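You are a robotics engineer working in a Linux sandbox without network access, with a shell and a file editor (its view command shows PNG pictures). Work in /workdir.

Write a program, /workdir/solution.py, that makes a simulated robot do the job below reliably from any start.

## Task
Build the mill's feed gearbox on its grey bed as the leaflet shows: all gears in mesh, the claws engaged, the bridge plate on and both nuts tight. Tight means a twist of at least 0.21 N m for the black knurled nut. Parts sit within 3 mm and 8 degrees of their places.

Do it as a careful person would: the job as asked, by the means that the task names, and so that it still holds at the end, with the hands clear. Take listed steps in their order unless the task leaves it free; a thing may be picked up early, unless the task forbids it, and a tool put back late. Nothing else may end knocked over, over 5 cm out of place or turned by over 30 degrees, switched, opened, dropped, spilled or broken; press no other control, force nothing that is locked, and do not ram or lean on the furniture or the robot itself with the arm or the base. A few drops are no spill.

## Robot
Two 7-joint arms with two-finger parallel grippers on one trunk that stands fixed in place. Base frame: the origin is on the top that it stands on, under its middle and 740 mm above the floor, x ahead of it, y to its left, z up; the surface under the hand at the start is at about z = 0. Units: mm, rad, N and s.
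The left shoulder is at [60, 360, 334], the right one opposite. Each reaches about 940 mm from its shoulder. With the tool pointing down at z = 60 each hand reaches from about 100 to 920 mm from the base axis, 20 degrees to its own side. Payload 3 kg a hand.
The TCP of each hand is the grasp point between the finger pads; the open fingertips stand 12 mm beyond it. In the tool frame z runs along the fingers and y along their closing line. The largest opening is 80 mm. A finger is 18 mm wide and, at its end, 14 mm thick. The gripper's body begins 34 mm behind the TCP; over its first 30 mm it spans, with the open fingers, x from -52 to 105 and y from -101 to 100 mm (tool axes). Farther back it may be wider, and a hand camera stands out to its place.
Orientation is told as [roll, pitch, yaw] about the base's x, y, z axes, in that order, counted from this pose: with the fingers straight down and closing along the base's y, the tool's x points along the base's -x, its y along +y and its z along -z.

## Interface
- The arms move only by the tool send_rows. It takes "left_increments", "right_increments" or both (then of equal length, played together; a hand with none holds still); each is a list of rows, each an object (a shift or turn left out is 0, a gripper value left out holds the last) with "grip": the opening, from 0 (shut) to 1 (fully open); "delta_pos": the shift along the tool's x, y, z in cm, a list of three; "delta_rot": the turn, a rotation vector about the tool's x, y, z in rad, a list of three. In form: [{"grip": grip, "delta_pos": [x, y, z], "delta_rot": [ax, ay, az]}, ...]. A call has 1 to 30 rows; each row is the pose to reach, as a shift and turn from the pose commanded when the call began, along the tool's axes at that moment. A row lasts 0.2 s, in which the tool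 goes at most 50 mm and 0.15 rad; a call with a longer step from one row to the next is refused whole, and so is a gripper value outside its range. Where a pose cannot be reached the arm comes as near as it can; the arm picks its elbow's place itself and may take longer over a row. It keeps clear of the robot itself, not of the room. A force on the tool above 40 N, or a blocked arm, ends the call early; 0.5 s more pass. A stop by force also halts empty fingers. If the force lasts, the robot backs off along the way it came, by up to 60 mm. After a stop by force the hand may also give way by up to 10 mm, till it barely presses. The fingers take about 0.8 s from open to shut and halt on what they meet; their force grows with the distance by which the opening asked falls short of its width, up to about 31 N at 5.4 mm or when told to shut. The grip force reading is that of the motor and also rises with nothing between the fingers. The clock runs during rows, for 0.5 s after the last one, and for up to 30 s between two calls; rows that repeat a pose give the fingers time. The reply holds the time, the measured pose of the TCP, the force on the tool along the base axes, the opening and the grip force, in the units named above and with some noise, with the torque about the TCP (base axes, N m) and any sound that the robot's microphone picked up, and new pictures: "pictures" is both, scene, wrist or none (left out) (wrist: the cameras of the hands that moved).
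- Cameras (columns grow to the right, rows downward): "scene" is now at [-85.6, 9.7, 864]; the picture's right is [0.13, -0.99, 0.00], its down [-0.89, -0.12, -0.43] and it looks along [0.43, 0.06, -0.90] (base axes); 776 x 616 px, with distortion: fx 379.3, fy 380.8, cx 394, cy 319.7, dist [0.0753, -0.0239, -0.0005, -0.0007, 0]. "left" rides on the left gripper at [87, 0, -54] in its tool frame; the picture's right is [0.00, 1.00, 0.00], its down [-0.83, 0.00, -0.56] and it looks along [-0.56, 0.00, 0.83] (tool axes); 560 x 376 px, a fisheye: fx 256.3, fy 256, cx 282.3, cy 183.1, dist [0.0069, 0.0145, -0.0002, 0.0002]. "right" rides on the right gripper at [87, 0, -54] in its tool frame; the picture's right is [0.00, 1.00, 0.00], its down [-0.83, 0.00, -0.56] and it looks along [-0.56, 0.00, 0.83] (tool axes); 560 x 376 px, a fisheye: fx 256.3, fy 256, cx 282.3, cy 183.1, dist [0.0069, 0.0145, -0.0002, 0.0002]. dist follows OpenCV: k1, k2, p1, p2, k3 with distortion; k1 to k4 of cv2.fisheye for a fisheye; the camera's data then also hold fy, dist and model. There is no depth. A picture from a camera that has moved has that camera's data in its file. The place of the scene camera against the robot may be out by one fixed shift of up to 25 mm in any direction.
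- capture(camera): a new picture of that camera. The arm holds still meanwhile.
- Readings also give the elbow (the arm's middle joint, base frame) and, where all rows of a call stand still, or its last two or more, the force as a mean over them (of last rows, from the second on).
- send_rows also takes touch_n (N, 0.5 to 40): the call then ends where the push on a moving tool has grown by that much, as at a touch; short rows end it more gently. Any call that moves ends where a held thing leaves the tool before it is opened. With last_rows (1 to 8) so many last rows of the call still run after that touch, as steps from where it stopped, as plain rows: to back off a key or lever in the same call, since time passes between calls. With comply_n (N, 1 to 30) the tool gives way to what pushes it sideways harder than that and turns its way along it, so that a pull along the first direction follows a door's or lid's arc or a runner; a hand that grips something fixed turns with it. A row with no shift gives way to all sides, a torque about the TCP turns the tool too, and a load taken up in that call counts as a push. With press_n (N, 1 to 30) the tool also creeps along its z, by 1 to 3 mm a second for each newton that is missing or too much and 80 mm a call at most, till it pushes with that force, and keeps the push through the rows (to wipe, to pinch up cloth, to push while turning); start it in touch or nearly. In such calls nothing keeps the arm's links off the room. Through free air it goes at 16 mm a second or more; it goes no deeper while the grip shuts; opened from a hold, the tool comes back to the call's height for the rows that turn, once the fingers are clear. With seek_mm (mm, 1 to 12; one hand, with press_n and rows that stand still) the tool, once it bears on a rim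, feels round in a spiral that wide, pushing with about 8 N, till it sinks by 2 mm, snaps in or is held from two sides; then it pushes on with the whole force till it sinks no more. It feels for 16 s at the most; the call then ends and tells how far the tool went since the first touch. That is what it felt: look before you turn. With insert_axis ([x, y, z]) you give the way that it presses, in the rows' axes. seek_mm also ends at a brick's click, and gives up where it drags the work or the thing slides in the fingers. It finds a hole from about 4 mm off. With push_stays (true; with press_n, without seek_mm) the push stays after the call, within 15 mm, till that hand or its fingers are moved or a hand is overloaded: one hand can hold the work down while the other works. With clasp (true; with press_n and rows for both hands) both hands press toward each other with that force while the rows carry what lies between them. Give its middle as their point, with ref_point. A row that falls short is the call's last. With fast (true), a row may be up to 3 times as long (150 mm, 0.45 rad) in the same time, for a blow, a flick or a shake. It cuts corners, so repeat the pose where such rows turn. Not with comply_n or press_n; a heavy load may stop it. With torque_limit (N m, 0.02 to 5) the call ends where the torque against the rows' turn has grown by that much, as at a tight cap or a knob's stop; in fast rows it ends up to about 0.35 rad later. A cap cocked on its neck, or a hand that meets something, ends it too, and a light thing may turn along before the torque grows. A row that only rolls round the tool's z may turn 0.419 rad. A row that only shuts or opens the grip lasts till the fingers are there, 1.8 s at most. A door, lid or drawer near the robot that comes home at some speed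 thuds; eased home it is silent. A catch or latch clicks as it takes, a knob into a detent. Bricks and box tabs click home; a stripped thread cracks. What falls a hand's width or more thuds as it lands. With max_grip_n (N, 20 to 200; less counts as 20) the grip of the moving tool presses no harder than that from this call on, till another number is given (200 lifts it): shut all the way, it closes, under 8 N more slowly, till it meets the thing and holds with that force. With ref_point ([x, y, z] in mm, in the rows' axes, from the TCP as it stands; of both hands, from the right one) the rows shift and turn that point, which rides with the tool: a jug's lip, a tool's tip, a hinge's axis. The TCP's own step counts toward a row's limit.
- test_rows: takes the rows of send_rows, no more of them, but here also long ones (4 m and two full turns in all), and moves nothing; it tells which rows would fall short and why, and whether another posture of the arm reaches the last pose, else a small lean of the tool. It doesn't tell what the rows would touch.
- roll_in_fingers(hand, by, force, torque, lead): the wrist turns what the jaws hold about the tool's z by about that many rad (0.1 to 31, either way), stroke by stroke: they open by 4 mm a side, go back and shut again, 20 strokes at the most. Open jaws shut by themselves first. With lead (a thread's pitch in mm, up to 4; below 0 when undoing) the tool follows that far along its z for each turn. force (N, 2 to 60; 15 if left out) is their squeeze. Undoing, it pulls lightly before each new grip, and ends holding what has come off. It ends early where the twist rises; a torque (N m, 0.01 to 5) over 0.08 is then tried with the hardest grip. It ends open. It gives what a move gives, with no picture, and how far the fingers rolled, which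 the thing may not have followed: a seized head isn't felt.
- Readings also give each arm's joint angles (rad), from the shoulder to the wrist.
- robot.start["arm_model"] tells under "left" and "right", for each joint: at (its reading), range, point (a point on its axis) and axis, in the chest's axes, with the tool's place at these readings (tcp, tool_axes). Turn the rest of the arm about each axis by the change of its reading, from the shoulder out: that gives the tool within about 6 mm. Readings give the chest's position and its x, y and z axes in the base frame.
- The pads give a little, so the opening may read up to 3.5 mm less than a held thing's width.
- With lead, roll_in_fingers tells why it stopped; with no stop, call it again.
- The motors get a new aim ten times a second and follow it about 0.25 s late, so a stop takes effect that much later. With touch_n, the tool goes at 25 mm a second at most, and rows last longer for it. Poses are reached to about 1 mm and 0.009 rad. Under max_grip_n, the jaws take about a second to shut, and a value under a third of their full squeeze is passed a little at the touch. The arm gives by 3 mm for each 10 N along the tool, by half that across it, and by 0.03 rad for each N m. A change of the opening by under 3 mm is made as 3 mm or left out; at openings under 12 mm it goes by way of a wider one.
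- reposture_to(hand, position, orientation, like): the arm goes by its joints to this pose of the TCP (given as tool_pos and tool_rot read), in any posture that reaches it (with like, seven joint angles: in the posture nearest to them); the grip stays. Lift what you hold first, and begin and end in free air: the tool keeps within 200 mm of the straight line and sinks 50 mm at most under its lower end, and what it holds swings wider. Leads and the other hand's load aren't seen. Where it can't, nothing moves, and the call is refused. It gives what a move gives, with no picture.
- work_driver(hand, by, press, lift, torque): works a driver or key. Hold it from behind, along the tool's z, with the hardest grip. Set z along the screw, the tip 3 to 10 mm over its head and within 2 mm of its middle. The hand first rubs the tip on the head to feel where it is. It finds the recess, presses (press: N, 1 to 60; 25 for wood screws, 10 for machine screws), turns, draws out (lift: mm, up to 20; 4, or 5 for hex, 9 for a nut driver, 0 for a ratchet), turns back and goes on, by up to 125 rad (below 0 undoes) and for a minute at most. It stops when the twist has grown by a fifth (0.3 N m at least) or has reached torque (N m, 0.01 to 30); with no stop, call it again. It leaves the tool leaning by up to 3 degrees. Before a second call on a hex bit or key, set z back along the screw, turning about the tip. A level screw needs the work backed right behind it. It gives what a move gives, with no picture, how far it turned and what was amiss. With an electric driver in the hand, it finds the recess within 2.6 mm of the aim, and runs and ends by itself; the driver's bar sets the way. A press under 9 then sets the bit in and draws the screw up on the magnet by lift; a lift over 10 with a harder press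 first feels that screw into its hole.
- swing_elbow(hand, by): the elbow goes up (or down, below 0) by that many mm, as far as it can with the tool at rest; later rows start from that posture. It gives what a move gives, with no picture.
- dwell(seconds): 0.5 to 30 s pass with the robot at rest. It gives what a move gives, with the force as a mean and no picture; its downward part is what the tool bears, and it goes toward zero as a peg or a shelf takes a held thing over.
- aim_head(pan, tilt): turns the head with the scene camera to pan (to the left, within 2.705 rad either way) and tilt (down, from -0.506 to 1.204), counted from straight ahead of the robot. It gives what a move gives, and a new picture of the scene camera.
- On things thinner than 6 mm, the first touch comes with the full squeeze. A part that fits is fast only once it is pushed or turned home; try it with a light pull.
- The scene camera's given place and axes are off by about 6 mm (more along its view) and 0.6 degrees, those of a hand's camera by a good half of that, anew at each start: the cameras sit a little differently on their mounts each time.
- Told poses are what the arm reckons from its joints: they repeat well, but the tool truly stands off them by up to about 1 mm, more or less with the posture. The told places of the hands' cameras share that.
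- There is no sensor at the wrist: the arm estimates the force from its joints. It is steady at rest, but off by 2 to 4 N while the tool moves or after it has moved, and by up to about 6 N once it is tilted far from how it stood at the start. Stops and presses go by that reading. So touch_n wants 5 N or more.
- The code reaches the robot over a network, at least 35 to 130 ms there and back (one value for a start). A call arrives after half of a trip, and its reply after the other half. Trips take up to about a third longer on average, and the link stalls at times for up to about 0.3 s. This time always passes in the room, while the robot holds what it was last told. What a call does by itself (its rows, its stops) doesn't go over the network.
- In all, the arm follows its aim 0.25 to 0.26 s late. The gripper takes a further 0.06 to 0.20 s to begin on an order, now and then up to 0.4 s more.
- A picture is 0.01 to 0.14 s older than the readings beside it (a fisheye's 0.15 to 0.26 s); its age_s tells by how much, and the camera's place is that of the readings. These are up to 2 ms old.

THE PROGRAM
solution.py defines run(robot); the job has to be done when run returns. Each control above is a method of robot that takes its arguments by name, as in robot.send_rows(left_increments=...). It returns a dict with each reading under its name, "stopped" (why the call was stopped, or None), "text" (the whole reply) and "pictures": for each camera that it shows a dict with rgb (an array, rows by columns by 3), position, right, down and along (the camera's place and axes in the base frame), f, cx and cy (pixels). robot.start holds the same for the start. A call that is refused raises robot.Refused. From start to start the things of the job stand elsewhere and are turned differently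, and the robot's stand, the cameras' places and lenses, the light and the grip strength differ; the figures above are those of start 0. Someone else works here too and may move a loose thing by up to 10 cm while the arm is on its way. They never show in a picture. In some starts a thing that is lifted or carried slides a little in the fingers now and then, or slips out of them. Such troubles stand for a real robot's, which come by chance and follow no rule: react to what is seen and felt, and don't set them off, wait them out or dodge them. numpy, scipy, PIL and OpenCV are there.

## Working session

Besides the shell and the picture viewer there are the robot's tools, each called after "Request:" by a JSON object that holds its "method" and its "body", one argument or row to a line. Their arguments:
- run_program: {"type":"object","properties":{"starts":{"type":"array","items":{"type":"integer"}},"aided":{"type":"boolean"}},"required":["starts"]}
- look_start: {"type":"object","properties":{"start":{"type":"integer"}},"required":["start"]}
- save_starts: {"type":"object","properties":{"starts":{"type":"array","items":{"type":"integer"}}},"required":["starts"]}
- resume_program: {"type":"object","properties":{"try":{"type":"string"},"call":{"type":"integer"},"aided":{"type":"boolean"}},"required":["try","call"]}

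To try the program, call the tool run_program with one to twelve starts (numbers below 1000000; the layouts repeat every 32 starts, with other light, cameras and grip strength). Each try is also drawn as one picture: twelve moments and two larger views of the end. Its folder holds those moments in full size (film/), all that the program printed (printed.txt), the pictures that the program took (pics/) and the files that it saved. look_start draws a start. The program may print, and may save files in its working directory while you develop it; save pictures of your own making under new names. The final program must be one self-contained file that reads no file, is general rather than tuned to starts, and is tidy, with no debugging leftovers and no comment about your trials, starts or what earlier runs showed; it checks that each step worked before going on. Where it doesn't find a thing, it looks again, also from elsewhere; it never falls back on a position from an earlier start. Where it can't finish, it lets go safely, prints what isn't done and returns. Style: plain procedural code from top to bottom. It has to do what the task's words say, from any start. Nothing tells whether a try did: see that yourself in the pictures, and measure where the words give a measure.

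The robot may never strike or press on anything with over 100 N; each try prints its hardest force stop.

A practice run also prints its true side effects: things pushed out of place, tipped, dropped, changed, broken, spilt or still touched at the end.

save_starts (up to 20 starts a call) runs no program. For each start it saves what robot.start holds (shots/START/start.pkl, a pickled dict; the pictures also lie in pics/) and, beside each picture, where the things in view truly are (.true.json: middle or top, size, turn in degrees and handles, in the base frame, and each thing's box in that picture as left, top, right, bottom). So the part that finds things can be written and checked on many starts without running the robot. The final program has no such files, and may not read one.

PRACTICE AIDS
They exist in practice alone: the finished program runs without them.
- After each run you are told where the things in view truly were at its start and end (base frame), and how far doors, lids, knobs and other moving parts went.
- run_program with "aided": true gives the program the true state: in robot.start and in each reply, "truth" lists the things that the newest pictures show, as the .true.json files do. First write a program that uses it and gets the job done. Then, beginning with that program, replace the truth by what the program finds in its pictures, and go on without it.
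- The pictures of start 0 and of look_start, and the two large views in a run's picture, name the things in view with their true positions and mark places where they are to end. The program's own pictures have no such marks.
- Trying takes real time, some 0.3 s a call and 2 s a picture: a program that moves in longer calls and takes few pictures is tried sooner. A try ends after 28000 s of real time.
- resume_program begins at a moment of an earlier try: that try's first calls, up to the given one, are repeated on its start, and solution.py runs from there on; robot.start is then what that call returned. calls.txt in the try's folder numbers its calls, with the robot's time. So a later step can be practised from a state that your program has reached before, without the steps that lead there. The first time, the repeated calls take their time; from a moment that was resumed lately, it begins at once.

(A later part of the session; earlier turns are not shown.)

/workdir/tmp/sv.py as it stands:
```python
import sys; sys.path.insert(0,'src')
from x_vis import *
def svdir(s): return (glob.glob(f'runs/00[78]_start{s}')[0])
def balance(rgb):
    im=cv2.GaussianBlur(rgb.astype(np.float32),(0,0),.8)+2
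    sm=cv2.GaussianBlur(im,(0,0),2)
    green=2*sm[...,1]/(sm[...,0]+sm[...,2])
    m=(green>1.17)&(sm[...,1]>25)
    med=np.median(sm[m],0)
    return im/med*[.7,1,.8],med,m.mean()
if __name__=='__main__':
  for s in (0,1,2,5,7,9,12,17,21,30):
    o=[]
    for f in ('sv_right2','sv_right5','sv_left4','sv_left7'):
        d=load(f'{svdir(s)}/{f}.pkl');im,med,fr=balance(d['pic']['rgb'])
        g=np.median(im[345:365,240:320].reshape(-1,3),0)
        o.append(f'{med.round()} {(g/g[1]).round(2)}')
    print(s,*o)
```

```bash
cd /workdir; cat src/c_see.py src/d_fit.py
```

```text
# ---------------------------------------------------------------- pictures

def make_view(hand, picture, pos, axes):
    """A hand camera's picture, with its colours told against those of the green mat."""
    logs = np.log(cv2.GaussianBlur(picture['rgb'].astype(np.float32), (0, 0), .7) + 4)
    smooth = cv2.GaussianBlur(logs, (0, 0), 2)
    green = (2 * smooth[..., 1] - smooth[..., 0] - smooth[..., 2] > .28) & (smooth[..., 1] > 3.3)
    green[:, :40] = green[:, -40:] = green[310:] = False
    if green.sum() > 8000 or hand not in S['mat']:
        S['mat'][hand] = np.median(smooth[green] if green.any() else smooth.reshape(-1, 3), 0)
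    logs -= S['mat'][hand]
    colours = np.dstack([logs.mean(2), logs[..., 0] - logs[..., 1], logs[..., 2] - logs[..., 1]])
    view = dict(hand=hand, pos=pos, axes=axes, colours=colours, dist=np.array(picture['dist']),
                focal=np.array([picture['f'], picture['fy']]), centre=np.array([picture['cx'], picture['cy']]))
    view['open'] = open_pixels(view)
    return view


def camera_place(view):
    pos, axes = S['mount'][view['hand']]
    return view['pos'] + view['axes'] @ pos, view['axes'] @ axes


def project(view, points):
    pos, axes = camera_place(view)
    seen = (points - pos) @ axes
    off = np.hypot(seen[..., 0], seen[..., 1]) + 1e-9
    angle = np.arctan2(off, seen[..., 2])
    bent = angle * np.polyval(np.r_[view['dist'][::-1], 1.], angle ** 2)
    return seen[..., :2] * (bent / off)[..., None] * view['focal'] + view['centre']


def open_pixels(view):
    """The part of the picture that is inside the lens and not hidden by the hand."""
    mask = np.zeros(view['colours'].shape[:2], np.float32)
    cv2.circle(mask, np.int32(view['centre']), 275, 1, -1)
    mask[:2] = mask[308:] = 0
    inner = S['reading'][view['hand'] + '_gripper_width'] / 2
    for side in (-1, 1):
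        corners = np.array([(x, side * y, z) for x in (-14, 14)
                            for y, z in ((inner - 4, 16), (inner + 18, 16), (inner + 31, -20), (inner - 4, -34))])
        outline = cv2.convexHull(np.int32(project(view, view['pos'] + corners @ view['axes'].T)))
        cv2.fillConvexPoly(mask, outline, 0)
    return mask


def sample(image, pixels):
    flat = np.float32(pixels).reshape(-1, pixels.shape[-2], 2)
    values = cv2.remap(image, flat[..., 0], flat[..., 1], cv2.INTER_LINEAR)
    return values.reshape(pixels.shape[:-1] + image.shape[2:])


def likeness(view, colour):
    middle, spread = COLOURS[colour]
    return np.exp(-.5 * (((view['colours'] - np.float32(middle)) / np.float32(spread)) ** 2).sum(2))


# ---------------------------------------------------------------- finding things by their colour

def floor_grid(centre, reach_x, reach_y, cell):
    xs = centre[0] + np.arange(-reach_x, reach_x + cell / 2, cell)
    ys = centre[1] + np.arange(-reach_y, reach_y + cell / 2, cell)
    return np.dstack(np.meshgrid(xs, ys, [0.], indexing='ij'))


def mosaic(views, colour, grid, z):
    """How much the level z looks like that colour, mostly as the nearest views show it."""
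    total, weight = np.zeros((2,) + grid.shape[:2], np.float32)
    points = grid + z * UP
    for view in views:
        pixels = project(view, points)
        distance = np.linalg.norm(points - camera_place(view)[0], axis=2)
        share = np.float32(sample(view['open'], pixels) * (400 / np.maximum(distance, 300)) ** 6)
        total += share * sample(likeness(view, colour), pixels)
        weight += share
    return total / (weight + .01)


def mean_over(image, mask):
    return cv2.filter2D(image, -1, np.float32(mask) / max(mask.sum(), 1), borderType=cv2.BORDER_CONSTANT)


def round_scores(views, kind, grid):
    """For each place, how much a standing part of that kind seems to be there."""
    part, cell = PARTS[kind], grid[1, 0, 0] - grid[0, 0, 0]
    inner, outer, z = part['face']
    reach = cell * np.ceil((outer + 12) / cell)
    radius = np.linalg.norm(floor_grid((0, 0), reach, reach, cell), axis=2)
    top = mosaic(views, part['colour'], grid, z)
    score = mean_over(top, (radius >= inner) & (radius <= outer))
    score -= .8 * mean_over(top, (radius > outer + 5) & (radius < outer + 11))
    score -= .4 * mean_over(top, radius < min(inner, 8.5) - 2)
    return score


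def long_scores(views, colour, size, z, grid, yaws):
    """For each place, how much a level rectangle of that colour seems to be there, and how it is turned."""
    cell = grid[1, 0, 0] - grid[0, 0, 0]
    reach = cell * np.ceil((size[0] / 2 + 20) / cell)
    around = floor_grid((0, 0), reach, reach, cell)
    top = mosaic(views, colour, grid, z)
    scores = []
    for yaw in yaws:
        out = np.abs(around @ turn(UP, yaw))[..., :2] - np.array(size) / 2
        beside, beyond = (out[..., 0] < 0) & (abs(out[..., 1] - 6) < 4), (out[..., 1] < 0) & (abs(out[..., 0] - 6) < 4)
        scores.append(mean_over(top, out.max(2) < 0) - .5 * mean_over(top, beside) - .3 * mean_over(top, beyond))
    return np.max(scores, 0), np.array(yaws)[np.argmax(scores, 0)]


def peaks(score, grid, count, spacing=20.):
    """The best places of a score map, as (score, place, index)."""
    score, found = score.copy(), []
    for _ in range(count):
        index = np.unravel_index(score.argmax(), score.shape)
        found.append((float(score[index]), grid[index].copy(), index))
        score[np.linalg.norm(grid - grid[index], axis=2) < spacing] = -9
    return found


# ---------------------------------------------------------------- measuring things by their edges

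def best_place(score, centre, directions, reach):
    """Searches along these directions, from coarse to fine, for the place with the highest score."""
    for step in (1., .3, .1):
        count = np.ceil(np.broadcast_to(reach, len(directions)) / step)
        offsets = np.stack(np.meshgrid(*(np.arange(-n, n + 1) * step for n in count)), -1).reshape(-1, len(directions))
        places = centre + offsets @ np.array(directions)
        scores = score(places)
        centre, reach = places[scores.argmax()], step
    return centre, float(scores.max())


def steps_across(view, points, across):
    """The change of colour from one side of these points to the other, zero where they are hidden."""
    before, after = project(view, points - across), project(view, points + across)
    change = sample(view['colours'], after) - sample(view['colours'], before)
    return change * (sample(view['open'], before) * sample(view['open'], after) > .99)[..., None]


def pixel_size(view, point):
    return np.linalg.norm(point - camera_place(view)[0]) / view['focal'][0]


def find_hole(view, near, radius, reach):
    """The middle of a dark round hole in a level face, and its contrast."""
    for margin in (.4 * radius, pixel_size(view, near)):
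        def darkness(places):
            return steps_across(view, places[:, None] + radius * RING, margin * RING)[..., 0].mean(1)
        near, contrast = best_place(darkness, near, LEVEL, reach)
        reach = 1.
    return near, contrast


def edge_strength(change):
    return np.tanh(np.linalg.norm(change * np.float32([1., 1.5, 1.5]), axis=-1) / .3)


def outline_scores(view, kind, places):
    """How well the rims and the flanks of a standing part show with its foot at each of these places."""
    part, middle = PARTS[kind], places.mean(0)
    margin = pixel_size(view, middle)
    points = [radius * RING + z * UP for radius, z in part['rims']]
    across = [RING] * len(points)
    radius, bottom, top = part['flanks']
    aside = heading(bearing(middle - camera_place(view)[0]) + np.pi / 2)
    for side in (aside, -aside):
        points.append(radius * side + np.linspace(bottom, top, 10)[:, None] * UP)
        across.append(np.tile(side, (10, 1)))
    return edge_strength(steps_across(view, places[:, None] + np.vstack(points), margin * np.vstack(across))).mean(1)


def fit_part(view, kind, near, directions, reach):
    return best_place(lambda places: outline_scores(view, kind, places), near, directions, reach)
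```

```bash
cd /workdir; cat src/e_survey.py src/f_plan.py
```

```text
# ---------------------------------------------------------------- looking round

def on_bed(hand, along, z=0.):
    """A point over the bed's middle line, as that arm reckons it."""
    x, y, yaw = S['bed'][hand]
    return np.array([x, y, z]) + along * heading(yaw)


def look_round(hand, spots):
    for inward, distance, z, tilt in spots:
        pos, yaw = around_shoulder(hand, inward, distance, z)
        if S['bed'] and abs(pos[1] - S['bed'][hand][1]) > KIT_REACH + 100:
            continue
        if travel(hand, pos, tool_axes(yaw, tilt)):
            S['views'].append(look(hand))


def find_bed():
    grid = floor_grid((300, 0), 300, 900, 3.)
    for shift in (0., .25):
        for hand in HANDS:
            look_round(hand, [(inward + shift, 400., 300., .45) for inward in (-.35, .15, .65, 1.15)])
        scores, yaws = long_scores(S['views'], 'bed', BED_SIZE, BED_TOP, grid, np.pi / 2 + np.arange(-.5, .51, .05))
        score, place, index = peaks(scores, grid, 1)[0]
        print('bed', score, place, yaws[index])  #DBG
        if score > .4:
            S['bed'] = {hand: np.r_[place[:2], yaws[index]] for hand in HANDS}
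            return
    raise Stuck('the bed was not found')


def fit_mount(hand, views):
    """Fits how a camera really sits on its hand, and where the bed is, to the bed's holes in these views."""
    def misses(values, sightings):
        S['mount'][hand] = MOUNT[0] + values[:3], MOUNT[1] @ cv2.Rodrigues(values[3:6])[0]
        S['bed'][hand] = values[6:]
        errors = [project(view, on_bed(hand, along, BED_TOP)) - pixel for view, along, pixel in sightings]
        return np.r_[np.ravel(errors) / .3, values[:3] / 4, values[3:6] / .008]

    values = np.r_[np.zeros(6), S['bed'][hand]]
    for reach in (22., 8., 3.):
        sightings = []
        for view in views:
            for along in AXLE_PLACES:
                place, contrast = find_hole(view, on_bed(hand, along, BED_TOP), HOLE_RADIUS, reach)
                if contrast > .12 and sample(view['open'], project(view, place + 8 * RING)).min() > .99:
                    sightings.append((view, along, project(view, place)))
        if len(sightings) < 9:
            return False
        values = least_squares(misses, values, loss='soft_l1', x_scale='jac', args=(sightings,)).x
    errors = np.abs(misses(values, sightings)[:-6]) * .3
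    print('mount', hand, len(sightings), values[:3], values[3:6] * 1000, values[6:8], round(values[8], 4), 'px', np.percentile(errors, [50, 90, 100]))  #DBG
    return np.median(errors) < .5


def calibrate(hand):
    """Looks at the bed's holes from places along it, with the hand turned all ways. Tells whether the fit is good."""
    views = []
    for shift in (0., .35):
        for twist, along, z in ((-1.8, -70, 145), (-1.1, 70, 215), (-.4, 70, 145), (.3, -70, 215),
                                (1., -70, 145), (1.7, 70, 145), (2.4, 0, 215), (3., 0, 145)):
            line = on_bed(hand, along) - shoulder(hand)
            pos, yaw = around_shoulder(hand, SIDE[hand] * bearing(line), np.clip(np.hypot(*line[:2]), 340, 740), z)
            if travel(hand, pos, tool_axes(yaw + SIDE[hand] * (twist + shift))):
                views.append(look(hand))
        if fit_mount(hand, views):
            S['views'] += views[1::2]
            return True
    return False


def survey():
    """Finds the bed, calibrates the arms that reach it, and takes pictures of all the bench around it."""
    find_bed()
    for hand in HANDS[::-1]:
        if apart(on_bed(hand, 0.), shoulder(hand)) < 800 and calibrate(hand):
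            S['hands'].append(hand)
            look_round(hand, [(inward, 540., 290., .25) for inward in (1.1, .6, .1, -.5)])
            look_round(hand, [(inward, 400., 300., .45) for inward in (-.9, -1.45)])
    if not S['hands']:
        raise Stuck("the bed's holes could not be measured")
    S['views'] = [view for view in S['views'] if view['hand'] in S['hands']]


# ---------------------------------------------------------------- what stands where

def footprint(thing, points, margin):
    """Which of these points lie within the margin of a thing, seen from above."""
    offsets = (points - thing['place'])[..., :2]
    if thing['kind'] in SLABS:
        local = np.abs(offsets @ turn(UP, thing['yaw'])[:2, :2])
        return (local - np.array(SLABS[thing['kind']][0]) / 2).max(-1) < margin
    return np.linalg.norm(offsets, axis=-1) < PARTS[thing['kind']]['body'][0][0] + margin


def spot(views, kind, grid, others, near=None):
    """The likeliest place on the grid for a loose thing of that kind, clear of the others, as (score, place, yaw)."""
    if kind in SLABS:
        size, top = SLABS[kind]
        colour = 'wood' if kind == 'stand' else 'bright'
        scores, yaws = long_scores(views, colour, size, top, grid, np.arange(0, np.pi, .05))
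    else:
        scores, yaws = round_scores(views, kind, grid), np.zeros(grid.shape[:2])
    for other in others:
        scores[footprint(other, grid, 7.)] = -1
    scores[np.abs(grid[..., 1] - on_bed(S['hands'][0], 0.)[1]) > KIT_REACH] -= .3
    if near is not None:
        scores[np.linalg.norm(grid - near, axis=2) > 9] = -1
    score, place, index = peaks(scores, grid, 1)[0]
    return score, place, yaws[index]


def add_thing(kind, place, yaw=0., loose=True):
    S['things'].append(dict(kind=kind, place=place, yaw=yaw, loose=loose, failed=set()))
    return S['things'][-1]


def take_stock():
    """Lists the bed and the kit's parts, the most distinct kinds first."""
    hand = S['hands'][0]
    add_thing('bed', on_bed(hand, 0.), S['bed'][hand][2], loose=False)
    for along in STUD_PLACES:
        add_thing('stud', on_bed(hand, along, BED_TOP), loose=False)
    grid = floor_grid((290, S['bed'][hand][1]), 290, KIT_REACH + 60, 2.)
    for kind in ('stand', 'plate', 'cream gear', 'steel gear', 'brass gear', 'bush', 'bush', 'bush',
                 'pillar', 'pillar', 'spacer', 'black gear', 'nut', 'nut'):
        score, place, yaw = spot(S['views'], kind, grid, S['things'])
        add_thing(kind, place, yaw)['score'] = score
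        if kind == 'stand':
            for along in STAND_PLACES:
                add_thing('axle', at_height(place + along * heading(yaw), STAND_FLOOR))


def map_clutter():
    """Whatever else hides the mat from all sides is in the way. Leaflets, far back, lean away from their foot."""
    cell, levels = 8., np.array([3., 15., 28., 42., 56., 70., 90., 115., 145., 180., 220.])
    grid = floor_grid((480, S['bed'][S['hands'][0]][1]), 256, KIT_REACH + 200, cell)
    points = grid + levels[:, None, None, None] * UP
    solid = np.ones(points.shape[:-1], bool)
    for view in S['views']:
        mat = cv2.erode(np.float32(likeness(view, 'mat') > .2) * view['open'], np.ones((3, 3)))
        solid &= sample(mat, project(view, points)) < .5
    solid[5:] = np.logical_and.accumulate(solid[5:])
    for thing in S['things']:
        solid[:, footprint(thing, grid, 22.)] = False
    for hand in HANDS:
        solid[3:, np.linalg.norm(grid - at_height(shoulder(hand), 0), axis=2) < 260] = False
    height = (solid * (1.15 * levels + 6)[:, None, None]).max(0)
    for row in np.flatnonzero(grid[:, 0, 0] > 480):
        height[row] = np.minimum(height[row], height[row - 1] + 1.45 * cell + 4 * (height[row - 1] == 0))
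    layers = [grid[height > z] + np.minimum(height[height > z], z + 20)[:, None] * UP for z in np.arange(0., 270., 20.)]
    feet = [(S['chest'], 60.)] + [(shoulder(hand) - (back, 0, 0), radius) for hand in HANDS for back, radius in ((0, 70.), (70, 90.))]
    S['clutter'] = np.vstack(layers + [column(at_height(foot, 0), radius, 0., 150.) for foot, radius in feet])
    S['height'] = (grid, height)  #DBG


# ---------------------------------------------------------------- keeping clear

def slab(centre, yaw, size, z):
    return floor_grid((0, 0), size[0] / 2, size[1] / 2, 4.).reshape(-1, 3) @ turn(UP, yaw).T + at_height(centre, z)


def column(foot, radius, bottom, top):
    rings = [(r, top) for r in np.arange(radius, 0, -8.)] + [(radius, z) for z in np.arange(top - 12, bottom, -12.)]
    return np.vstack([foot + r * RING[::1 if r > 14 else 3] + z * UP for r, z in rings])


def cloud(thing):
    """Points on the outside of a thing."""
    if thing['kind'] in SLABS:
        size, top = SLABS[thing['kind']]
        return slab(thing['place'], thing['yaw'], size, thing['place'][2] + top)
    return np.vstack([column(thing['place'], *piece) for piece in PARTS[thing['kind']]['body']])


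def obstacles(near, reach, skip=()):
    points = np.vstack([S['clutter']] + [cloud(thing) for thing in S['things'] if all(thing is not other for other in skip)])
    return points[np.linalg.norm(points[:, :2] - near[:2], axis=1) < reach]


def gaps(points, pos, axes, width):
    """How far each piece of the hand is from the nearest of these points."""
    inner = width / 2
    pieces = np.array([
        [(-10, inner, -10), (10, inner + 15, 12)],      # finger tips
        [(-11, inner, -34), (11, inner + 28, -10)],     # finger roots
        [(-31, 0, -100), (31, 45, -34)],                # palm
        [(-31, 45, -100), (31, 102, -34)],              # ends of the body
        [(-53, 0, -100), (-31, 40, -44)],               # plug
        [(31, 0, -100), (106, 18, -42)],                # camera
        [(-60, 0, -260), (60, 60, -100)],               # wrist
    ], np.float32)
    local = np.float32((points - pos) @ axes)[:, None]
    local[..., 1] = np.abs(local[..., 1])
    return np.maximum(pieces[:, 0] - local, local - pieces[:, 1]).max(2).min(0, initial=99.)


def ways_to(hand, pos, width, tilts, yaws, skip=()):
    """The turns of a hand in which it can come down to pos, as (cost, tool axes), the roomiest and easiest first."""
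    points = obstacles(pos, 200., skip)
    line = pos - shoulder(hand)
    ways = []
    for tilt in tilts:
        for yaw in yaws:
            axes = tool_axes(yaw, tilt)
            room = gaps(points, pos, axes, width)
            found = room.min() > 0 and posture(hand, at_height(pos, TRAVEL_HEIGHT), axes, pos[2])
            if found and (pos + axes @ (-53, 0, -44))[2] > 8:
                joints = found[0]
                strain = .15 * (joints[6] + .5) ** 2 + 1.5 * abs(joints[4]) + max(np.hypot(*line[:2]) - 680, 0) / 60
                strain += max(270 - apart(pos, shoulder(HANDS[1 - HANDS.index(hand)])), 0) / 15
                ways.append((10 * np.exp(-room / 4).sum() + strain + 6 * tilt, axes))
    return sorted(ways, key=lambda way: way[0])


def path_is_clear(hand, pos):
    """Whether the hand passes all tall things when it swings round its shoulder to that pose."""
    start = S['aim'][hand][0]
    tall = S['clutter'][S['clutter'][:, 2] > 150]
    ends = [(bearing(point - shoulder(hand)), apart(point, shoulder(hand)), point[2]) for point in (start, pos)]
    for angle, distance, z in np.linspace(*ends, 12)[2:-2]:
        near = tall[tall[:, 2] > z]
        if (np.linalg.norm(near[:, :2] - (shoulder(hand) + distance * heading(angle))[:2], axis=1) < 120).any():
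            return False
    return True


def travel(hand, pos, axes, low=None):
    """Brings a hand to a pose high over the bench, with the other arm out of the way. Tells whether it got there."""
    found = posture(hand, pos, axes, pos[2] if low is None else low)
    if found is None:
        return False
    if S['working'] != hand:
        other = HANDS[1 - HANDS.index(hand)]
        roomy = other == 'left' or (S['bed'] and S['bed'][other][1] < 150)
        spot, yaw = around_shoulder(other, -1.4 if roomy else -.4, 450., 380.)
        swing(other, spot, *posture(other, spot, tool_axes(yaw), spot[2]))
        S['working'] = hand
    return swing(hand, pos, *found)


def in_the_open(hand, pos):
    """The point ahead of pos that is far enough from the robot's body for a move by the joints."""
    other = HANDS[1 - HANDS.index(hand)]
    x = pos[0]
    for centre, radius in ((shoulder(other), 295.), (S['chest'], 240.), (shoulder(hand), 195.)):
        if abs(pos[1] - centre[1]) < radius:
            x = max(x, centre[0] + np.sqrt(radius ** 2 - (pos[1] - centre[1]) ** 2))
    return np.array([x, pos[1], pos[2]])


def half_fold(hand, pos, axes, joints):
    """With a part in the hand, the wrist folds or unfolds only by way of a pose that leans well out."""
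    spot, _ = around_shoulder(hand, SIDE[hand] * bearing(pos - shoulder(hand)), 360., 240.)
    axes = leant_out(hand, spot, leant_out(hand, spot, axes))
    choices, merit = arm_solutions(hand, spot, axes)
    jump(hand, spot, choices[np.argmin(np.abs(choices[:, 4] - 1.6 * np.sign(joints[4])) + 9 * (merit < 100))], axes)


def swing(hand, pos, joints, axes):
    """Lifts a hand and takes it to a pose, by way of other points where it needs room."""
    rise(hand, min(pos[2], TRAVEL_HEIGHT))
    start, end = in_the_open(hand, S['aim'][hand][0]), in_the_open(hand, pos)
    if apart(start, S['aim'][hand][0]) > 1:
        move(hand, start)
    if not path_is_clear(hand, end):
        for point in (start, end):
            spot, yaw = around_shoulder(hand, SIDE[hand] * bearing(point - shoulder(hand)), 430., 260.)
            jump(hand, spot, *posture(hand, spot, tool_axes(yaw), spot[2]))
    now = S['reading'][hand + '_joint angles']
    if S['held'] and is_folded(now) != is_folded(joints):
        half_fold(hand, *((start, S['aim'][hand][1], now) if is_folded(now) else (end, axes, joints)))
    if not jump(hand, end, joints, axes):
        return False
    return apart(end, pos) < 1 or (can_reach(hand, pos, axes) and not move(hand, pos)['stopped'])
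```

```bash
cd /workdir; cat src/g_steps.py src/y_dbg.py
```

```text
# ---------------------------------------------------------------- picking up

def shows(view, point, radius):
    return sample(view['open'], project(view, point + radius * RING)).mean() > .9


def follow_moves(view):
    """Takes note of loose things near the hand that no longer stand where they stood."""
    for thing in S['things']:
        if not thing['loose'] or thing['kind'] == 'axle' or apart(thing['place'], view['pos']) > 260:
            continue
        others = [other for other in S['things'] if other is not thing and other['kind'] != 'axle']
        here = spot([view], thing['kind'], floor_grid(thing['place'], 130, 130, 2.), others, thing['place'])
        if here[0] < .25 and shows(view, thing['place'] + 20 * UP, 15.):
            score, place, yaw = spot([view], thing['kind'], floor_grid(thing['place'], 130, 130, 2.), others)
            print('   gone', thing['kind'], thing['place'], here, '->', score, place)  #DBG
            if score > max(.25, 2 * here[0]):
                shift_thing(thing, place, yaw)


def shift_thing(thing, place, yaw):
    spin = wrap(yaw - thing['yaw'], np.pi)
    for axle in S['things']:
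        if thing['kind'] == 'stand' and axle['kind'] == 'axle' and axle['loose']:
            axle['place'] = place + turn(UP, spin) @ (axle['place'] - thing['place'])
    thing.update(place=place, yaw=thing['yaw'] + spin, failed=set())


def fit_plate(view, thing):
    """Measures the plate's place and turn by its holes. Returns their contrast."""
    line = heading(thing['yaw'])
    top = thing['place'] + SLABS['plate'][1] * UP
    holes = [find_hole(view, top + along * line, HOLE_RADIUS, 9.) for along in AXLE_PLACES]
    places = np.array([place for place, _ in holes])
    print('   plate holes', places.ravel(), [round(c, 2) for _, c in holes])  #DBG
    if np.abs(np.linalg.norm(np.diff(places, axis=0), axis=1) - AXLE_PLACES[0]).max() > 1.5:
        return 0.
    thing.update(place=places.mean(0) - SLABS['plate'][1] * UP, yaw=bearing(places[0] - places[2]))
    return min(contrast for _, contrast in holes)


def measure(view, thing):
    """Measures a part's place closely. Tells whether it is there."""
    if thing['kind'] == 'plate':
        return fit_plate(view, thing) > .15
    place, score = fit_part(view, thing['kind'], thing['place'], LEVEL, 8.)
    print('   fit', thing['kind'], place, 'moved', place - thing['place'], 'score %.2f' % score, 'truth %.1f' % terr(dict(thing, place=place), S['reading'].get('truth')))  #DBG
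    if score > .2:
        thing['place'] = place
    return score > .2


def grasp_point(thing):
    return thing['place'] + PARTS[thing['kind']]['grip'][1] * UP


def grip_yaws(thing):
    if thing['kind'] == 'plate':
        return [thing['yaw'], thing['yaw'] + np.pi]
    return ALL_YAWS


def come_over(hand, pos, ways):
    """Brings the hand over pos in the first of these ways that the robot can go down in. Returns its axes or None."""
    for _, axes in ways[:8]:
        if travel(hand, at_height(pos, TRAVEL_HEIGHT), axes, pos[2]) and can_reach(hand, pos, axes):
            return axes
    return None


def pick(thing, hand, tilt, ways):
    """Goes to a part, measures it and takes it. Tells whether the hand holds it."""
    kind, planned = thing['kind'], thing['place']
    width, height = PARTS[kind]['grip']
    axes = come_over(hand, grasp_point(thing), ways)
    if axes is None:
        thing['failed'].add((hand, tilt))
        return False
    if opening(hand) < 75:
        set_opening(hand, 80.)
    D['tag'] = 'high_' + kind[:5]  #DBG
    follow_moves(look(hand))
    if apart(thing['place'], planned) > 12:
        return False
    hover = min(thing['place'][2] + top_of(kind) + (85 if kind == 'plate' else 45), FOLDED_HEIGHT)
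    move(hand, at_height(thing['place'], hover), axes)
    D['tag'] = 'low_' + kind[:5]; D['info'] = dict(thing)  #DBG
    if not measure(look(hand), thing):
        return False
    if kind == 'plate':
        axes = turn(UP, wrap(thing['yaw'] - yaw_of(axes), np.pi)) @ axes
    move(hand, at_height(thing['place'], thing['place'][2] + top_of(kind) + 20), axes, width + FINGER_ROOM, rest=3)
    if move(hand, grasp_point(thing), step=6., touch_n=9)['stopped']:
        print('   touched', pose(hand)[0], S['reading']['stopped'])  #DBG
        return False
    set_opening(hand, 0.)
    pos, axes = pose(hand)
    print('   grip', kind, hand, 'width', opening(hand), pos - grasp_point(thing))  #DBG
    if not width - 5 < opening(hand) < width + 2:
        set_opening(hand, width + FINGER_ROOM)
        return False
    S['held'] = dict(thing=thing, hand=hand, foot=axes.T @ (thing['place'] - pos) * (1, 0, 1), width=opening(hand), tilt=tilt)
    return True


def top_of(kind):
    return PARTS[kind]['body'][-1][2]


# ---------------------------------------------------------------- setting in

def held_foot(hand):
    pos, axes = pose(hand)
    return pos + axes @ S['held']['foot']


def carry(hand, foot, axes=None, **options):
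    """Moves the held part's foot to a point."""
    axes = S['aim'][hand][1] if axes is None else axes
    return move(hand, foot - axes @ S['held']['foot'], axes, **options)


def seat_ways(hand, kind, along, seat, tilt=0.):
    width, height = PARTS[kind]['grip']
    yaws = grip_yaws(dict(kind=kind, yaw=S['bed'][hand][2]))
    pos = on_bed(hand, along, max(seat + height, lowest_hand(kind, along)))
    skip = [thing for thing in S['things'] if apart(thing['place'], pos) < 5 and thing['kind'] != 'bed']
    return ways_to(hand, pos, width + 8, [tilt], yaws, skip)


def lowest_hand(kind, along):
    """The TCP's height at which the palm would be just over the axle or stud."""
    return 0. if kind == 'axle' else (STUD_TOP if along in STUD_PLACES else AXLE_TOP) - 32.


def let_go(hand):
    """Opens the fingers a little, lifts them clear and opens them fully."""
    width, S['held'] = S['held']['width'], None
    set_opening(hand, width + 11)
    rise(hand, FOLDED_HEIGHT)
    set_opening(hand, 80.)


def lower(hand, goal, z, step=2.):
    """Lowers the held part over the goal till its foot is at z or it touches. Returns the foot's height."""
    for _ in range(3):
        rest = (S['aim'][hand][0] + S['aim'][hand][1] @ S['held']['foot'])[2] - z
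        if rest < .1 or carry(hand, at_height(goal, z + max(rest - 30 * step, 0)), step=step, touch_n=8)['stopped']:
            break
    print('   down', held_foot(hand) - at_height(goal, 0), (S['reading']['stopped'] or '')[:18], S['reading'][hand + '_wrist_force'])  #DBG
    return held_foot(hand)[2]


def free_spots(thing, near):
    """Places on the open mat where a part can be put down and taken again upright, the best first."""
    spots = floor_grid((370, S['bed'][S['hands'][0]][1]), 120, 360, 20.).reshape(-1, 3)
    points = obstacles(spots.mean(0), 550., [thing])
    room = KDTree(points[:, :2]).query(spots[:, :2])[0] - PARTS[thing['kind']]['body'][0][0]
    reach = np.array([np.linalg.norm(spots - at_height(shoulder(hand), 0), axis=1) for hand in HANDS])
    good = (room > 15) & (reach.min(0) > 330) & (reach[HANDS.index(S['working'])] < 680)
    cost = np.maximum(60 - room, 0) + .03 * np.linalg.norm(spots - near, axis=1)
    return spots[good][np.argsort(cost[good])]


def put_down(hand):
    """Puts the held part on a free place of the mat."""
    held = S['held']
    thing = held['thing']
    for place in free_spots(thing, S['aim'][hand][0])[:12:2]:
        pos = place + PARTS[thing['kind']]['grip'][1] * UP
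        axes = come_over(hand, pos, ways_to(hand, pos, held['width'] + 11, [held['tilt']], ALL_YAWS, [thing]))
        if axes is not None:
            carry(hand, at_height(place, 20.), axes)
            lower(hand, place, -4., 1.)
            thing.update(place=at_height(held_foot(hand), 0.), failed=set())
            return let_go(hand)
    raise Stuck('no free place to put the %s down' % thing['kind'])


def entry_height(kind, along):
    return BED_TOP if kind == 'axle' else STUD_TOP if kind == 'plate' or along in STUD_PLACES else AXLE_TOP


def set_in(hand, along, seat, ways):
    """Takes the held part to its place and lowers it home, turning it where teeth or claws meet end on."""
    thing = S['held']['thing']
    kind = thing['kind']
    height = PARTS[kind]['grip'][1]
    axes = come_over(hand, on_bed(hand, along, seat + height), ways)
    if axes is None:
        return False
    goal = on_bed(hand, along, entry_height(kind, along) + 5)
    D['tag'] = 'held_' + kind[:5]; D['info'] = dict(S['held']); look(hand); held_error(hand)  #DBG
    carry(hand, goal, axes)
    bottom = max(seat - 1.5, lowest_hand(kind, along) - height)
    pitch = 2 * np.pi / (3 if kind == 'brass gear' else PARTS[kind].get('teeth', 99))
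    for share in (.5, .25, -.25, .12, -.38, .38, -.12, None):
        z = lower(hand, goal, bottom)
        if z < max(seat, bottom) + 2 or kind == 'nut' or share is None:
            break
        carry(hand, at_height(goal, z + 3))
        carry(hand, at_height(goal, z + 3), turn(UP, share * pitch) @ axes)
    if kind == 'nut': save('nut'); print('nut at', S['reading']['t']); raise Stuck('nut')  #DBG
    let_go(hand)
    thing.update(place=on_bed(hand, along, seat), yaw=S['bed'][hand][2], loose=False)
    D['tag'] = 'set_' + kind[:5]; D['info'] = dict(thing); look(hand); print('   truth', tr(goal, kind))  #DBG
    return True


def plans_for(kind, along, seat):
    """The ways of getting a part of that kind as (cost, part, hand, tilt, ways at the part, ways at its seat).
    A plan without ways at the seat only moves the part to where it is easier to take."""
    plans = []
    for tilt in (0., .3, .55, .75, .95):
        for hand in S['hands']:
            at_seat = seat_ways(hand, kind, along, seat, tilt) if tilt == 0 or kind == 'axle' else []
            for thing in S['things']:
                if thing['kind'] == kind and thing['loose'] and (hand, tilt) not in thing['failed']:
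                    at_part = ways_to(hand, grasp_point(thing), PARTS[kind]['grip'][0] + FINGER_ROOM, [tilt], grip_yaws(thing), [thing])
                    if at_part and (at_seat or kind not in ('axle', 'plate')):
                        plans.append((at_part[0][0] + (at_seat[0][0] if at_seat else 20), thing, hand, tilt, at_part, at_seat))
        if plans and min(plan[0] for plan in plans) < 20:
            break
    return plans


def mount(kind, along, seat):
    for _ in range(10):
        plans = plans_for(kind, along, seat)
        if not plans:
            raise Stuck('no way to take the ' + kind)
        cost, thing, hand, tilt, at_part, at_seat = min(plans, key=lambda plan: plan[0])
        print(kind, along, hand, tilt, thing['place'][:2], 'cost %.1f' % cost, len(at_seat), 't', S['reading']['t'])  #DBG
        try:
            if not pick(thing, hand, tilt, at_part):
                continue
            if not at_seat:
                put_down(hand)
            elif set_in(hand, along, seat, at_seat):
                return
            else:
                put_down(hand)
        except Dropped:
            S['held'] = None
            print('DROPPED', kind, pose(hand)[0], S['reading']['t'], S['reading']['stopped'])  #DBG
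            save('drop%d' % S['reading']['t']); set_opening(hand, 80); rise(hand, TRAVEL_HEIGHT); D['tag'] = 'drop'; look(hand)  #DBG
            print('   ', [(t['centre'], t['tilt']) for t in S['reading'].get('truth', []) if NM.get(t['name'], t['name']) == kind]); thing['loose'] = False; return  #DBG
    raise Stuck('the %s could not be set in' % kind)


def begin(robot):
    S.clear()
    S.update(robot=robot, reading=robot.start, model=robot.start['arm_model'], chest=np.array(robot.start['chest position']),
             mount={hand: MOUNT for hand in HANDS}, mat={}, bed={}, views=[], things=[], working=None,
             hands=[], clutter=np.zeros((0, 3)), held=None)
    S['aim'] = {hand: pose(hand) for hand in HANDS}


def run(robot):
    begin(robot)
    try:
        survey()
        take_stock()
        map_clutter()
        save('survey')  #DBG
        for number, step in enumerate(STEPS):
            mount(*step)
            save('step%d' % number)  #DBG
    except Stuck as trouble:
        print('Not done:', trouble)
np.set_printoptions(precision=2, suppress=True, linewidth=200)
D = dict(n=0, tag='v', truth={})
def keep(hand, picture):
    r = S['reading']
    for t in r.get('truth') or []:
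        D['truth'][(t['name'], *t['centre'][:2])] = t
    pickle.dump(dict(pic=picture, truth=r.get('truth'), pose=pose(hand), hand=hand, mount=S['mount'][hand], bed=S['bed'].get(hand), info=D.get('info'),
                     r={k: v for k, v in r.items() if k not in ('pictures', 'truth')}), open(f"v{D['n']:03d}_{D['tag']}.pkl", 'wb'))
    D['n'] += 1


NM={'flanged bush':'bush','short spacer':'spacer','blue pillar':'pillar','black knurled nut':'nut','bridge plate':'plate','steel axle':'axle','axle stand':'stand'}
def terr(thing, T=None):
    T = T or D['truth'].values()
    return min([apart(thing['place'], t['centre']) for t in T if NM.get(t['name'], t['name']) == thing['kind']] or [-1])
def save(name):
    pickle.dump({k: v for k, v in S.items() if k not in ('robot', 'views', 'reading')}, open(name + '.state', 'wb'))
def restore(robot, path):
    S.update(pickle.load(open('/workdir/runs/' + path + '.state', 'rb')), robot=robot, reading=robot.start, views=[])


def tr(goal, kind):
    return [(t['centre'],t['foot_top_z'],t['tilt']) for t in S['reading'].get('truth') or [] if apart(t['centre'],goal)<12 and NM.get(t['name'],t['name'])==kind]
def held_error(hand):
    kind=S['held']['thing']['kind']; pos,axes=pose(hand)
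    T=[t for t in S['reading'].get('truth') or [] if NM.get(t['name'],t['name'])==kind and np.linalg.norm(t['centre']-pos)<80]
    if T:
        up=axes@tool_axes(0,S['held']['tilt']).T@UP
        e=axes.T@(T[0]['centre']-held_foot(hand)-up*top_of(kind)/2)
        t=T[0]['tilt']-np.degrees(np.arccos(min(up[2],1)))
        if np.abs(e).max()>1.3 or abs(t)>1.5: print('   SLID',kind,e,'tilt',T[0]['tilt'],t,'width',opening(hand)-S['held']['width'])
```

View /workdir/start0/pics/000_scene.png

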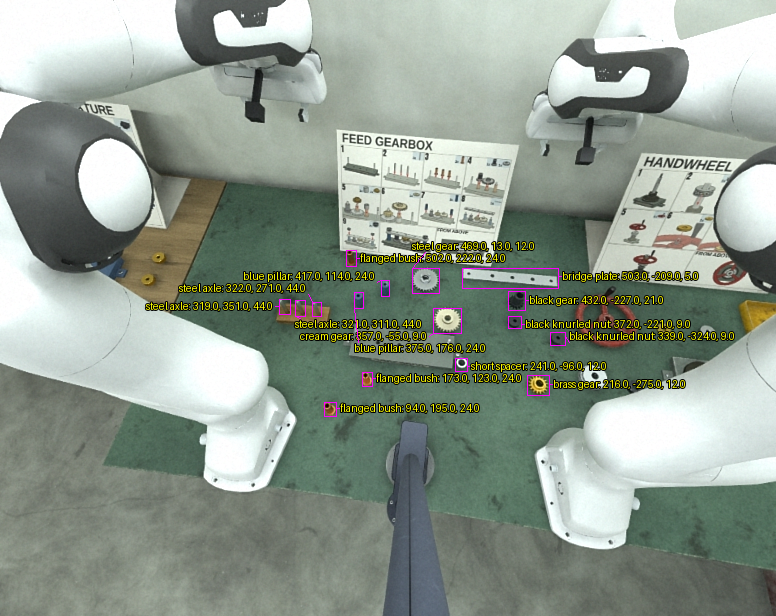

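```bash
cd /workdir; cat runs/019_start33/printed.txt | cut -c1-220 | tail -90; ls runs/019_start33 | head -150 | tr '\n' ' '
```

```text
   fit bush [183.4  -17.68   0.  ] moved [-0.6  0.5  0. ] score 0.94 truth 0.7
   grip bush left width 15.2 [ 0.1  -0.02  0.1 ]
   down [ 0.08 -0.16 20.3 ]  [-0.7, 2.3, 4.7]
   truth [([267.0, -95.0, 44.0], [20.0, 67.0], 0)]
black gear 52.5 right 0.0 [454.    33.82] cost 0.6 24 t 358.4
   fit black gear [454.2   33.52   0.  ] moved [ 0.2 -0.3  0. ] score 0.81 truth 0.9
   grip black gear right width 24.0 [-0.1   0.28 -0.3 ]
   down [-0.32  0.02 24.  ]  [-1.1, -1.2, 3.4]
   truth [([267.0, 11.0, 45.0], [24.0, 66.0], 0)]
steel gear 0.0 right 0.0 [ 404.   -372.18] cost 3.0 18 t 398.2
   fit steel gear [ 402.8  -373.88    0.  ] moved [-1.2 -1.7  0. ] score 0.57 truth 1.5
   grip steel gear right width 27.2 [-0.3  -0.22 -0.4 ]
   down [-0.35 -0.32 24.4 ]  [0.1, 1.6, -2.6]
   truth [([268.0, -42.0, 36.0], [24.0, 47.0], 0)]
spacer -52.5 left 0.0 [ 220.   -228.18] cost 10.4 14 t 429.8
   fit spacer [ 220.3  -226.98    0.  ] moved [0.3 1.2 0. ] score 0.88 truth 1.1
   grip spacer left width 23.8 [ 0.1  -0.32  0.2 ]
   SLID spacer [-0.45  0.15  2.85] tilt 0 -0.20658277555424598 width -0.40000000000000213
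   down [ 0.27 -0.29 27.  ] stopped in row 2 ( [-0.1, 1.1, 3.4]
   down [ 0.17 -0.28 27.1 ] stopped in row 4 ( [-0.6, 0.7, 0.7]
   down [-0.31 -0.03 27.  ] stopped in row 4 ( [0.1, 1.8, 1.8]
   down [ 0.17 -0.03 27.  ] stopped in row 4 ( [0.2, 1.9, 1.8]
   down [-0.66 -0.13 26.9 ] stopped in row 4 ( [-0.9, 0.7, 2.7]
   down [ 0.08  0.74 26.8 ] stopped in row 4 ( [-1.3, 0.6, 2.5]
   down [ 0.06 -0.23 27.2 ] stopped in row 4 ( [-0.9, 0.8, 2.6]
   down [ 0.08 -0.28 27.  ] stopped in row 4 ( [-0.7, 1.1, 3.0]
   truth [([267.0, -96.0, 36.0], [24.0, 47.0], 0)]
brass gear 0.0 left 0.0 [ 116.   -224.18] cost 8.6 24 t 495.2
   test_rows [ 116.   -224.18  195.  ] t: row 1 (row 1: the arm would meet the other arm; short by 58.0 mm and 0.0 rad; no clear posture reaches
   test_rows [ 116.   -224.18  195.  ] t: row 1 (row 1: the arm would meet the other arm; short by 58.0 mm and 0.0 rad; no clear posture reaches
   test_rows [ 116.   -224.18  195.  ] t: row 1 (row 1: the arm would meet the other arm; short by 62.0 mm and 0.0 rad; no clear posture reaches
   test_rows [ 116.   -224.18  195.  ] t: row 1 (row 1: the arm would meet the other arm; short by 58.0 mm and 0.0 rad; no clear posture reaches
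brass gear 0.0 right 0.75 [ 116.   -224.18] cost 24.9 0 t 502.6
   fit brass gear [ 110.3  -229.18    0.  ] moved [-5.7 -5.   0. ] score 0.69 truth 0.4
   grip brass gear right width 0.0 [ 1.7   1.08 18.6 ]
brass gear 0.0 right 0.75 [ 110.3  -229.18] cost 25.3 0 t 526.1
   test_rows [ 110.3  -229.18   30.5 ] rt: row 1 (row 1: the arm would meet the robot's body; short by 21.0 mm and 0.0 rad; no clear posture rea
   test_rows [ 110.3  -229.18   30.5 ] rt: row 1 (row 1: the arm would meet the robot's body; short by 21.0 mm and 0.0 rad; no clear posture rea
   test_rows [ 110.3  -229.18   30.5 ] rt: row 1 (row 1: the arm would meet the robot's body; short by 21.0 mm and 0.0 rad; no clear posture rea
   test_rows [ 110.3  -229.18   30.5 ] rt: row 1 (row 1: joint 4 at its end (1 is at the shoulder); short by 35.0 mm and 0.0 rad; another postur
   test_rows [ 110.3  -229.18   30.5 ] rt: row 1 (row 1: the arm would meet the robot's body; short by 21.0 mm and 0.0 rad; no clear posture rea
   test_rows [ 110.3  -229.18  195.  ] rt: row 1 (row 1: the arm would meet the robot's body; short by 10.0 mm and 0.0 rad; no clear posture rea
brass gear 0.0 right 0.95 [ 110.3  -229.18] cost 25.9 0 t 563.0
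   fit brass gear [ 105.5  -234.98    0.  ] moved [-4.8 -5.8  0. ] score 0.65 truth 7.5
   grip brass gear right width 21.0 [-0.4  -0.92  0.3 ]
brass gear 0.0 right 0.95 [ 105.5  -234.98] cost 25.8 0 t 580.8
   gone brass gear [ 105.5  -234.98    0.  ] (0.1473018229007721, array([ 113.5 , -230.98,    0.  ]), np.float64(0.0)) -> 0.3910480737686157 [ 109.5  -206.98    0.  ]
brass gear 0.0 left 0.0 [ 109.5  -206.98] cost 7.4 24 t 588.8
   fit brass gear [ 111.8  -198.28    0.  ] moved [2.3 8.7 0. ] score 0.73 truth 8.9
   grip brass gear left width 24.0 [ 1.5  -0.12  0.  ]
   SLID brass gear [-8.19 -0.02  0.18] tilt 0 -0.20658277555777452 width 0.0
   down [ 0.04 -0.71 78.6 ] stopped in row 7 ( [0.2, 0.0, 1.1]
   down [-0.57  0.71 65.4 ] stopped in row 11  [-1.3, 0.5, 0.8]
   down [ 0.27  0.29 65.8 ] stopped in row 4 ( [-0.6, 2.4, 1.1]
   down [ 0.38  0.45 65.4 ] stopped in row 4 ( [0.6, 2.5, 2.0]
   down [-0.08  0.02 65.7 ] stopped in row 4 ( [0.7, 1.3, 1.5]
   down [-0.13 -0.47 66.1 ] stopped in row 4 ( [-0.8, 1.0, 1.7]
   down [ 0.09 -0.05 65.7 ] stopped in row 4 ( [1.0, 1.0, 0.5]
   down [ 0.22  0.55 65.6 ] stopped in row 4 ( [0.3, 2.1, 0.6]
   truth [([267.0, -43.0, 54.0], [42.0, 66.0], 0)]
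cream gear -52.5 right 0.0 [ 472.   -262.18] cost 0.4 14 t 657.3
   fit cream gear [ 471.8  -262.68    0.  ] moved [-0.2 -0.5  0. ] score 0.64 truth 1.4
   grip cream gear right width 26.4 [-0.3  -0.12  0.3 ]
   down [-0.21 -0.21 46.8 ] stopped in row 21  [-0.1, 0.7, 1.2]
   truth [([267.0, -95.0, 56.0], [47.0, 66.0], 0)]
pillar 107.5 left 0.0 [434.   -52.18] cost 0.2 24 t 690.5
   fit pillar [434.   -50.38   0.  ] moved [0.  1.8 0. ] score 0.86 truth 0.6
   grip pillar left width 19.8 [-0.1   0.08 -0.2 ]
   down [ 0.54 -0.02 88.8 ] stopped in row 5 ( [-1.3, 1.7, 2.8]
   down [-0.85 -0.02 88.7 ] stopped in row 3 ( [-1.3, 1.5, 1.1]
   down [ 0.42 -0.2  88.7 ] stopped in row 3 ( [-1.4, 1.4, 2.1]
   down [ 0.23 -0.12 88.6 ] stopped in row 3 ( [-1.8, 0.0, 0.8]
   down [-0.44 -0.22 88.6 ] stopped in row 4 ( [-0.3, 0.9, 1.5]
   down [ 0.15  0.66 88.7 ] stopped in row 3 ( [-0.2, -0.7, 3.5]
   down [-0.09 -0.44 88.5 ] stopped in row 4 ( [-0.5, 0.4, 1.7]
   down [ 0.19  0.36 88.6 ] stopped in row 4 ( [-0.7, 2.1, 2.0]
   truth []
pillar -107.5 right 0.0 [252.   153.82] cost 2.5 10 t 741.3
   fit pillar [253.   153.52   0.  ] moved [ 1.  -0.3  0. ] score 0.87 truth 0.5
   grip pillar right width 20.4 [ 0.6  -0.22 -0.1 ]
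   down [-0.27  0.2  86.4 ] stopped in row 6 ( [-0.1, 0.2, -0.7]
   down [ 0.53 -0.   86.5 ] stopped in row 4 ( [-0.3, -0.3, -0.1]
   down [-0.37 -0.22 86.1 ] stopped in row 4 ( [-0.6, 0.8, 0.0]
   down [ 0.04 -0.55 86.  ] stopped in row 3 ( [-0.4, 1.2, 0.4]
   down [ 0.04  0.58 85.8 ] stopped in row 4 ( [0.4, 1.2, 0.5]
   down [-0.04 -0.2  86.  ] stopped in row 4 ( [-0.4, 0.7, 0.4]
   down [ 0.72  0.62 86.  ] stopped in row 4 ( [-0.1, 1.3, 0.7]
   down [-0.49 -0.48 85.9 ] stopped in row 4 ( [0.0, 1.9, 0.8]
   truth []
Not done: no way to take the plate
calls.txt film film.png pics printed.txt solution.py step0.state step1.state step10.state step11.state step12.state step2.state step3.state step4.state step5.state step6.state step7.state step8.state step9.state survey.state v000_v.pkl v001_v.pkl v002_v.pkl v003_v.pkl v004_v.pkl v005_v.pkl v006_v.pkl v007_v.pkl v008_v.pkl v009_v.pkl v010_v.pkl v011_v.pkl v012_v.pkl v013_v.pkl v014_v.pkl v015_v.pkl v016_v.pkl v017_v.pkl v018_v.pkl v019_v.pkl v020_v.pkl v021_v.pkl v022_v.pkl v023_v.pkl v024_v.pkl v025_v.pkl v026_v.pkl v027_v.pkl v028_v.pkl v029_v.pkl v030_high_axle.pkl v031_low_axle.pkl v032_held_axle.pkl v033_set_axle.pkl v034_high_axle.pkl v035_low_axle.pkl v036_held_axle.pkl v037_set_axle.pkl v038_high_axle.pkl v039_low_axle.pkl v040_held_axle.pkl v041_set_axle.pkl v042_high_bush.pkl v043_low_bush.pkl v044_held_bush.pkl v045_set_bush.pkl v046_high_bush.pkl v047_low_bush.pkl v048_held_bush.pkl v049_set_bush.pkl v050_high_bush.pkl v051_low_bush.pkl v052_held_bush.pkl v053_set_bush.pkl v054_high_black.pkl v055_low_black.pkl v056_held_black.pkl v057_set_black.pkl v058_high_steel.pkl v059_low_steel.pkl v060_held_steel.pkl v061_set_steel.pkl v062_high_space.pkl v063_low_space.pkl v064_held_space.pkl v065_set_space.pkl v066_high_brass.pkl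 v067_low_brass.pkl v068_high_brass.pkl v069_low_brass.pkl v070_high_brass.pkl v071_high_brass.pkl v072_low_brass.pkl v073_held_brass.pkl v074_set_brass.pkl v075_high_cream.pkl v076_low_cream.pkl v077_held_cream.pkl v078_set_cream.pkl v079_high_pilla.pkl v080_low_pilla.pkl v081_held_pilla.pkl v082_set_pilla.pkl v083_high_pilla.pkl v084_low_pilla.pkl v085_held_pilla.pkl v086_set_pilla.pkl 
```

```bash
cd /workdir; grep -h refused runs/019_start53/printed.txt | head -3 | cut -c1-400; grep -h refused runs/019_start34/printed.txt | head -3| cut -c1-400;  grep -h refused runs/019_start44/printed.txt | head -3| cut -c1-400; cat svm.py; cat tmp/stat.py; ls shots | head -40 | tr '\n' ' '; ls shots/0 shots/0/pics; nproc; free -g | head -2
```

```text
   refused left [266.94 505.69 195.  ] it found no way there; nothing moved
   refused left [354.3  567.23 240.  ] it found no way there; nothing moved
   refused left [266.94 505.69 195.  ] it found no way there; nothing moved
   refused left [246.12  51.84 240.  ] it found no way there; nothing moved
   refused left [266.86 -45.24 195.  ] it found no way there; nothing moved
   refused left [246.12  51.84 240.  ] it found no way there; nothing moved
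   refused left [409.97 275.6  240.  ] it found no way there; nothing moved
   refused left [266.93 310.09 195.  ] it found no way there; nothing moved
   refused left [409.97 275.6  240.  ] it found no way there; nothing moved
import pickle,numpy as np,cv2,sys,glob
d=sys.argv[1]
fs=sorted(glob.glob(d+'/'+sys.argv[2]+'*.pkl'))
ims=[]
for f in fs:
    im=pickle.load(open(f,'rb'))['pic']['rgb'][::-1,::-1].copy()
    cv2.putText(im,f.split('/')[-1][:-4],(5,20),0,0.6,(255,255,0),1); ims.append(im)
while len(ims)%3: ims.append(ims[0]*0)
cv2.imwrite('tmp/m2.png',np.vstack([np.hstack(ims[i:i+3]) for i in range(0,len(ims),3)])[:,:,::-1])
exec(open('tmp/sv.py').read().split("if __name__")[0])
import collections
np.set_printoptions(precision=2,suppress=True,linewidth=200)
def feat(rgb):
    im=np.log(cv2.GaussianBlur(rgb.astype(np.float32),(0,0),.7)+4)
    sm=cv2.GaussianBlur(im,(0,0),2)
    m=(2*sm[...,1]-sm[...,0]-sm[...,2]>.28)&(sm[...,1]>3.3)
    im=im-np.median(sm[m],0)
    return np.dstack([im.mean(2),im[...,0]-im[...,1],im[...,2]-im[...,1]])
K={'flanged bush':(47,6.6,6.6),'black gear':(42,10.3,10.3),'steel gear':(12,22,25),'brass gear':(22,12,14),'short spacer':(22.5,10.4,10.4),'cream gear':(12,20,25),'blue pillar':(47.5,7.3,7.3),'black knurled nut':(17,9,11),'bridge plate':(10,10,10),'steel axle':(20,16,16)}
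D=collections.defaultdict(list)
for s in [*range(20),21,26,28,30]:
    for f in sorted(glob.glob(svdir(s)+'/sv*')):
        d=load(f);v=cam_tool(d);F=feat(v['rgb'])
        for t in d['truth']:
            if t['name'] not in K: continue
            z,r,_=K[t['name']];c=np.array([*t['centre'][:2],z]);uv=project(v,c)
            if not(60<uv[0]<500 and 15<uv[1]<230) or np.linalg.norm(c-v['p'])>480: continue
            best=None
            g=np.array([(a,b,0) for a in range(-6,7,1) for b in range(-6,7,1)])
            P=project(v,circle(c,r,16)[None]+g[:,None]).astype(np.float32)
            val=cv2.remap(F,P[...,0],P[...,1],1)
            sc=np.linalg.norm(val*[.4,1,1],axis=2).mean(1)-val.std(1).sum(1)*.7
            if t['name'] in('black gear','black knurled nut'): sc=val[...,1:].mean((1,2))-val.std(1).sum(1)*.2
            D[t['name']].append(np.median(val[sc.argmax()],0))
        m=F[20:230,100:460].reshape(-1,3);m=m[(np.abs(m[:,1:]).max(1)<.15)]
        if len(m)>5000: D['mat'].extend(m[::2000])
for k,x in D.items():
    x=np.array(x);print(k,len(x),*[np.percentile(x[:,i],(2,10,50,90,98)) for i in range(3)])
0 1 10 11 12 13 14 15 16 17 18 19 2 20 21 22 23 24 25 26 27 28 29 3 30 31 4 5 6 7 8 9 shots/0:
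pics
start.pkl

shots/0/pics:
000_left.json
000_left.png
000_left.true.json
000_right.json
000_right.png
000_right.true.json
000_scene.json
000_scene.png
000_scene.true.json
2
               total        used        free      shared  buff/cache   available
Mem:               3           0           3           0           0           3
```

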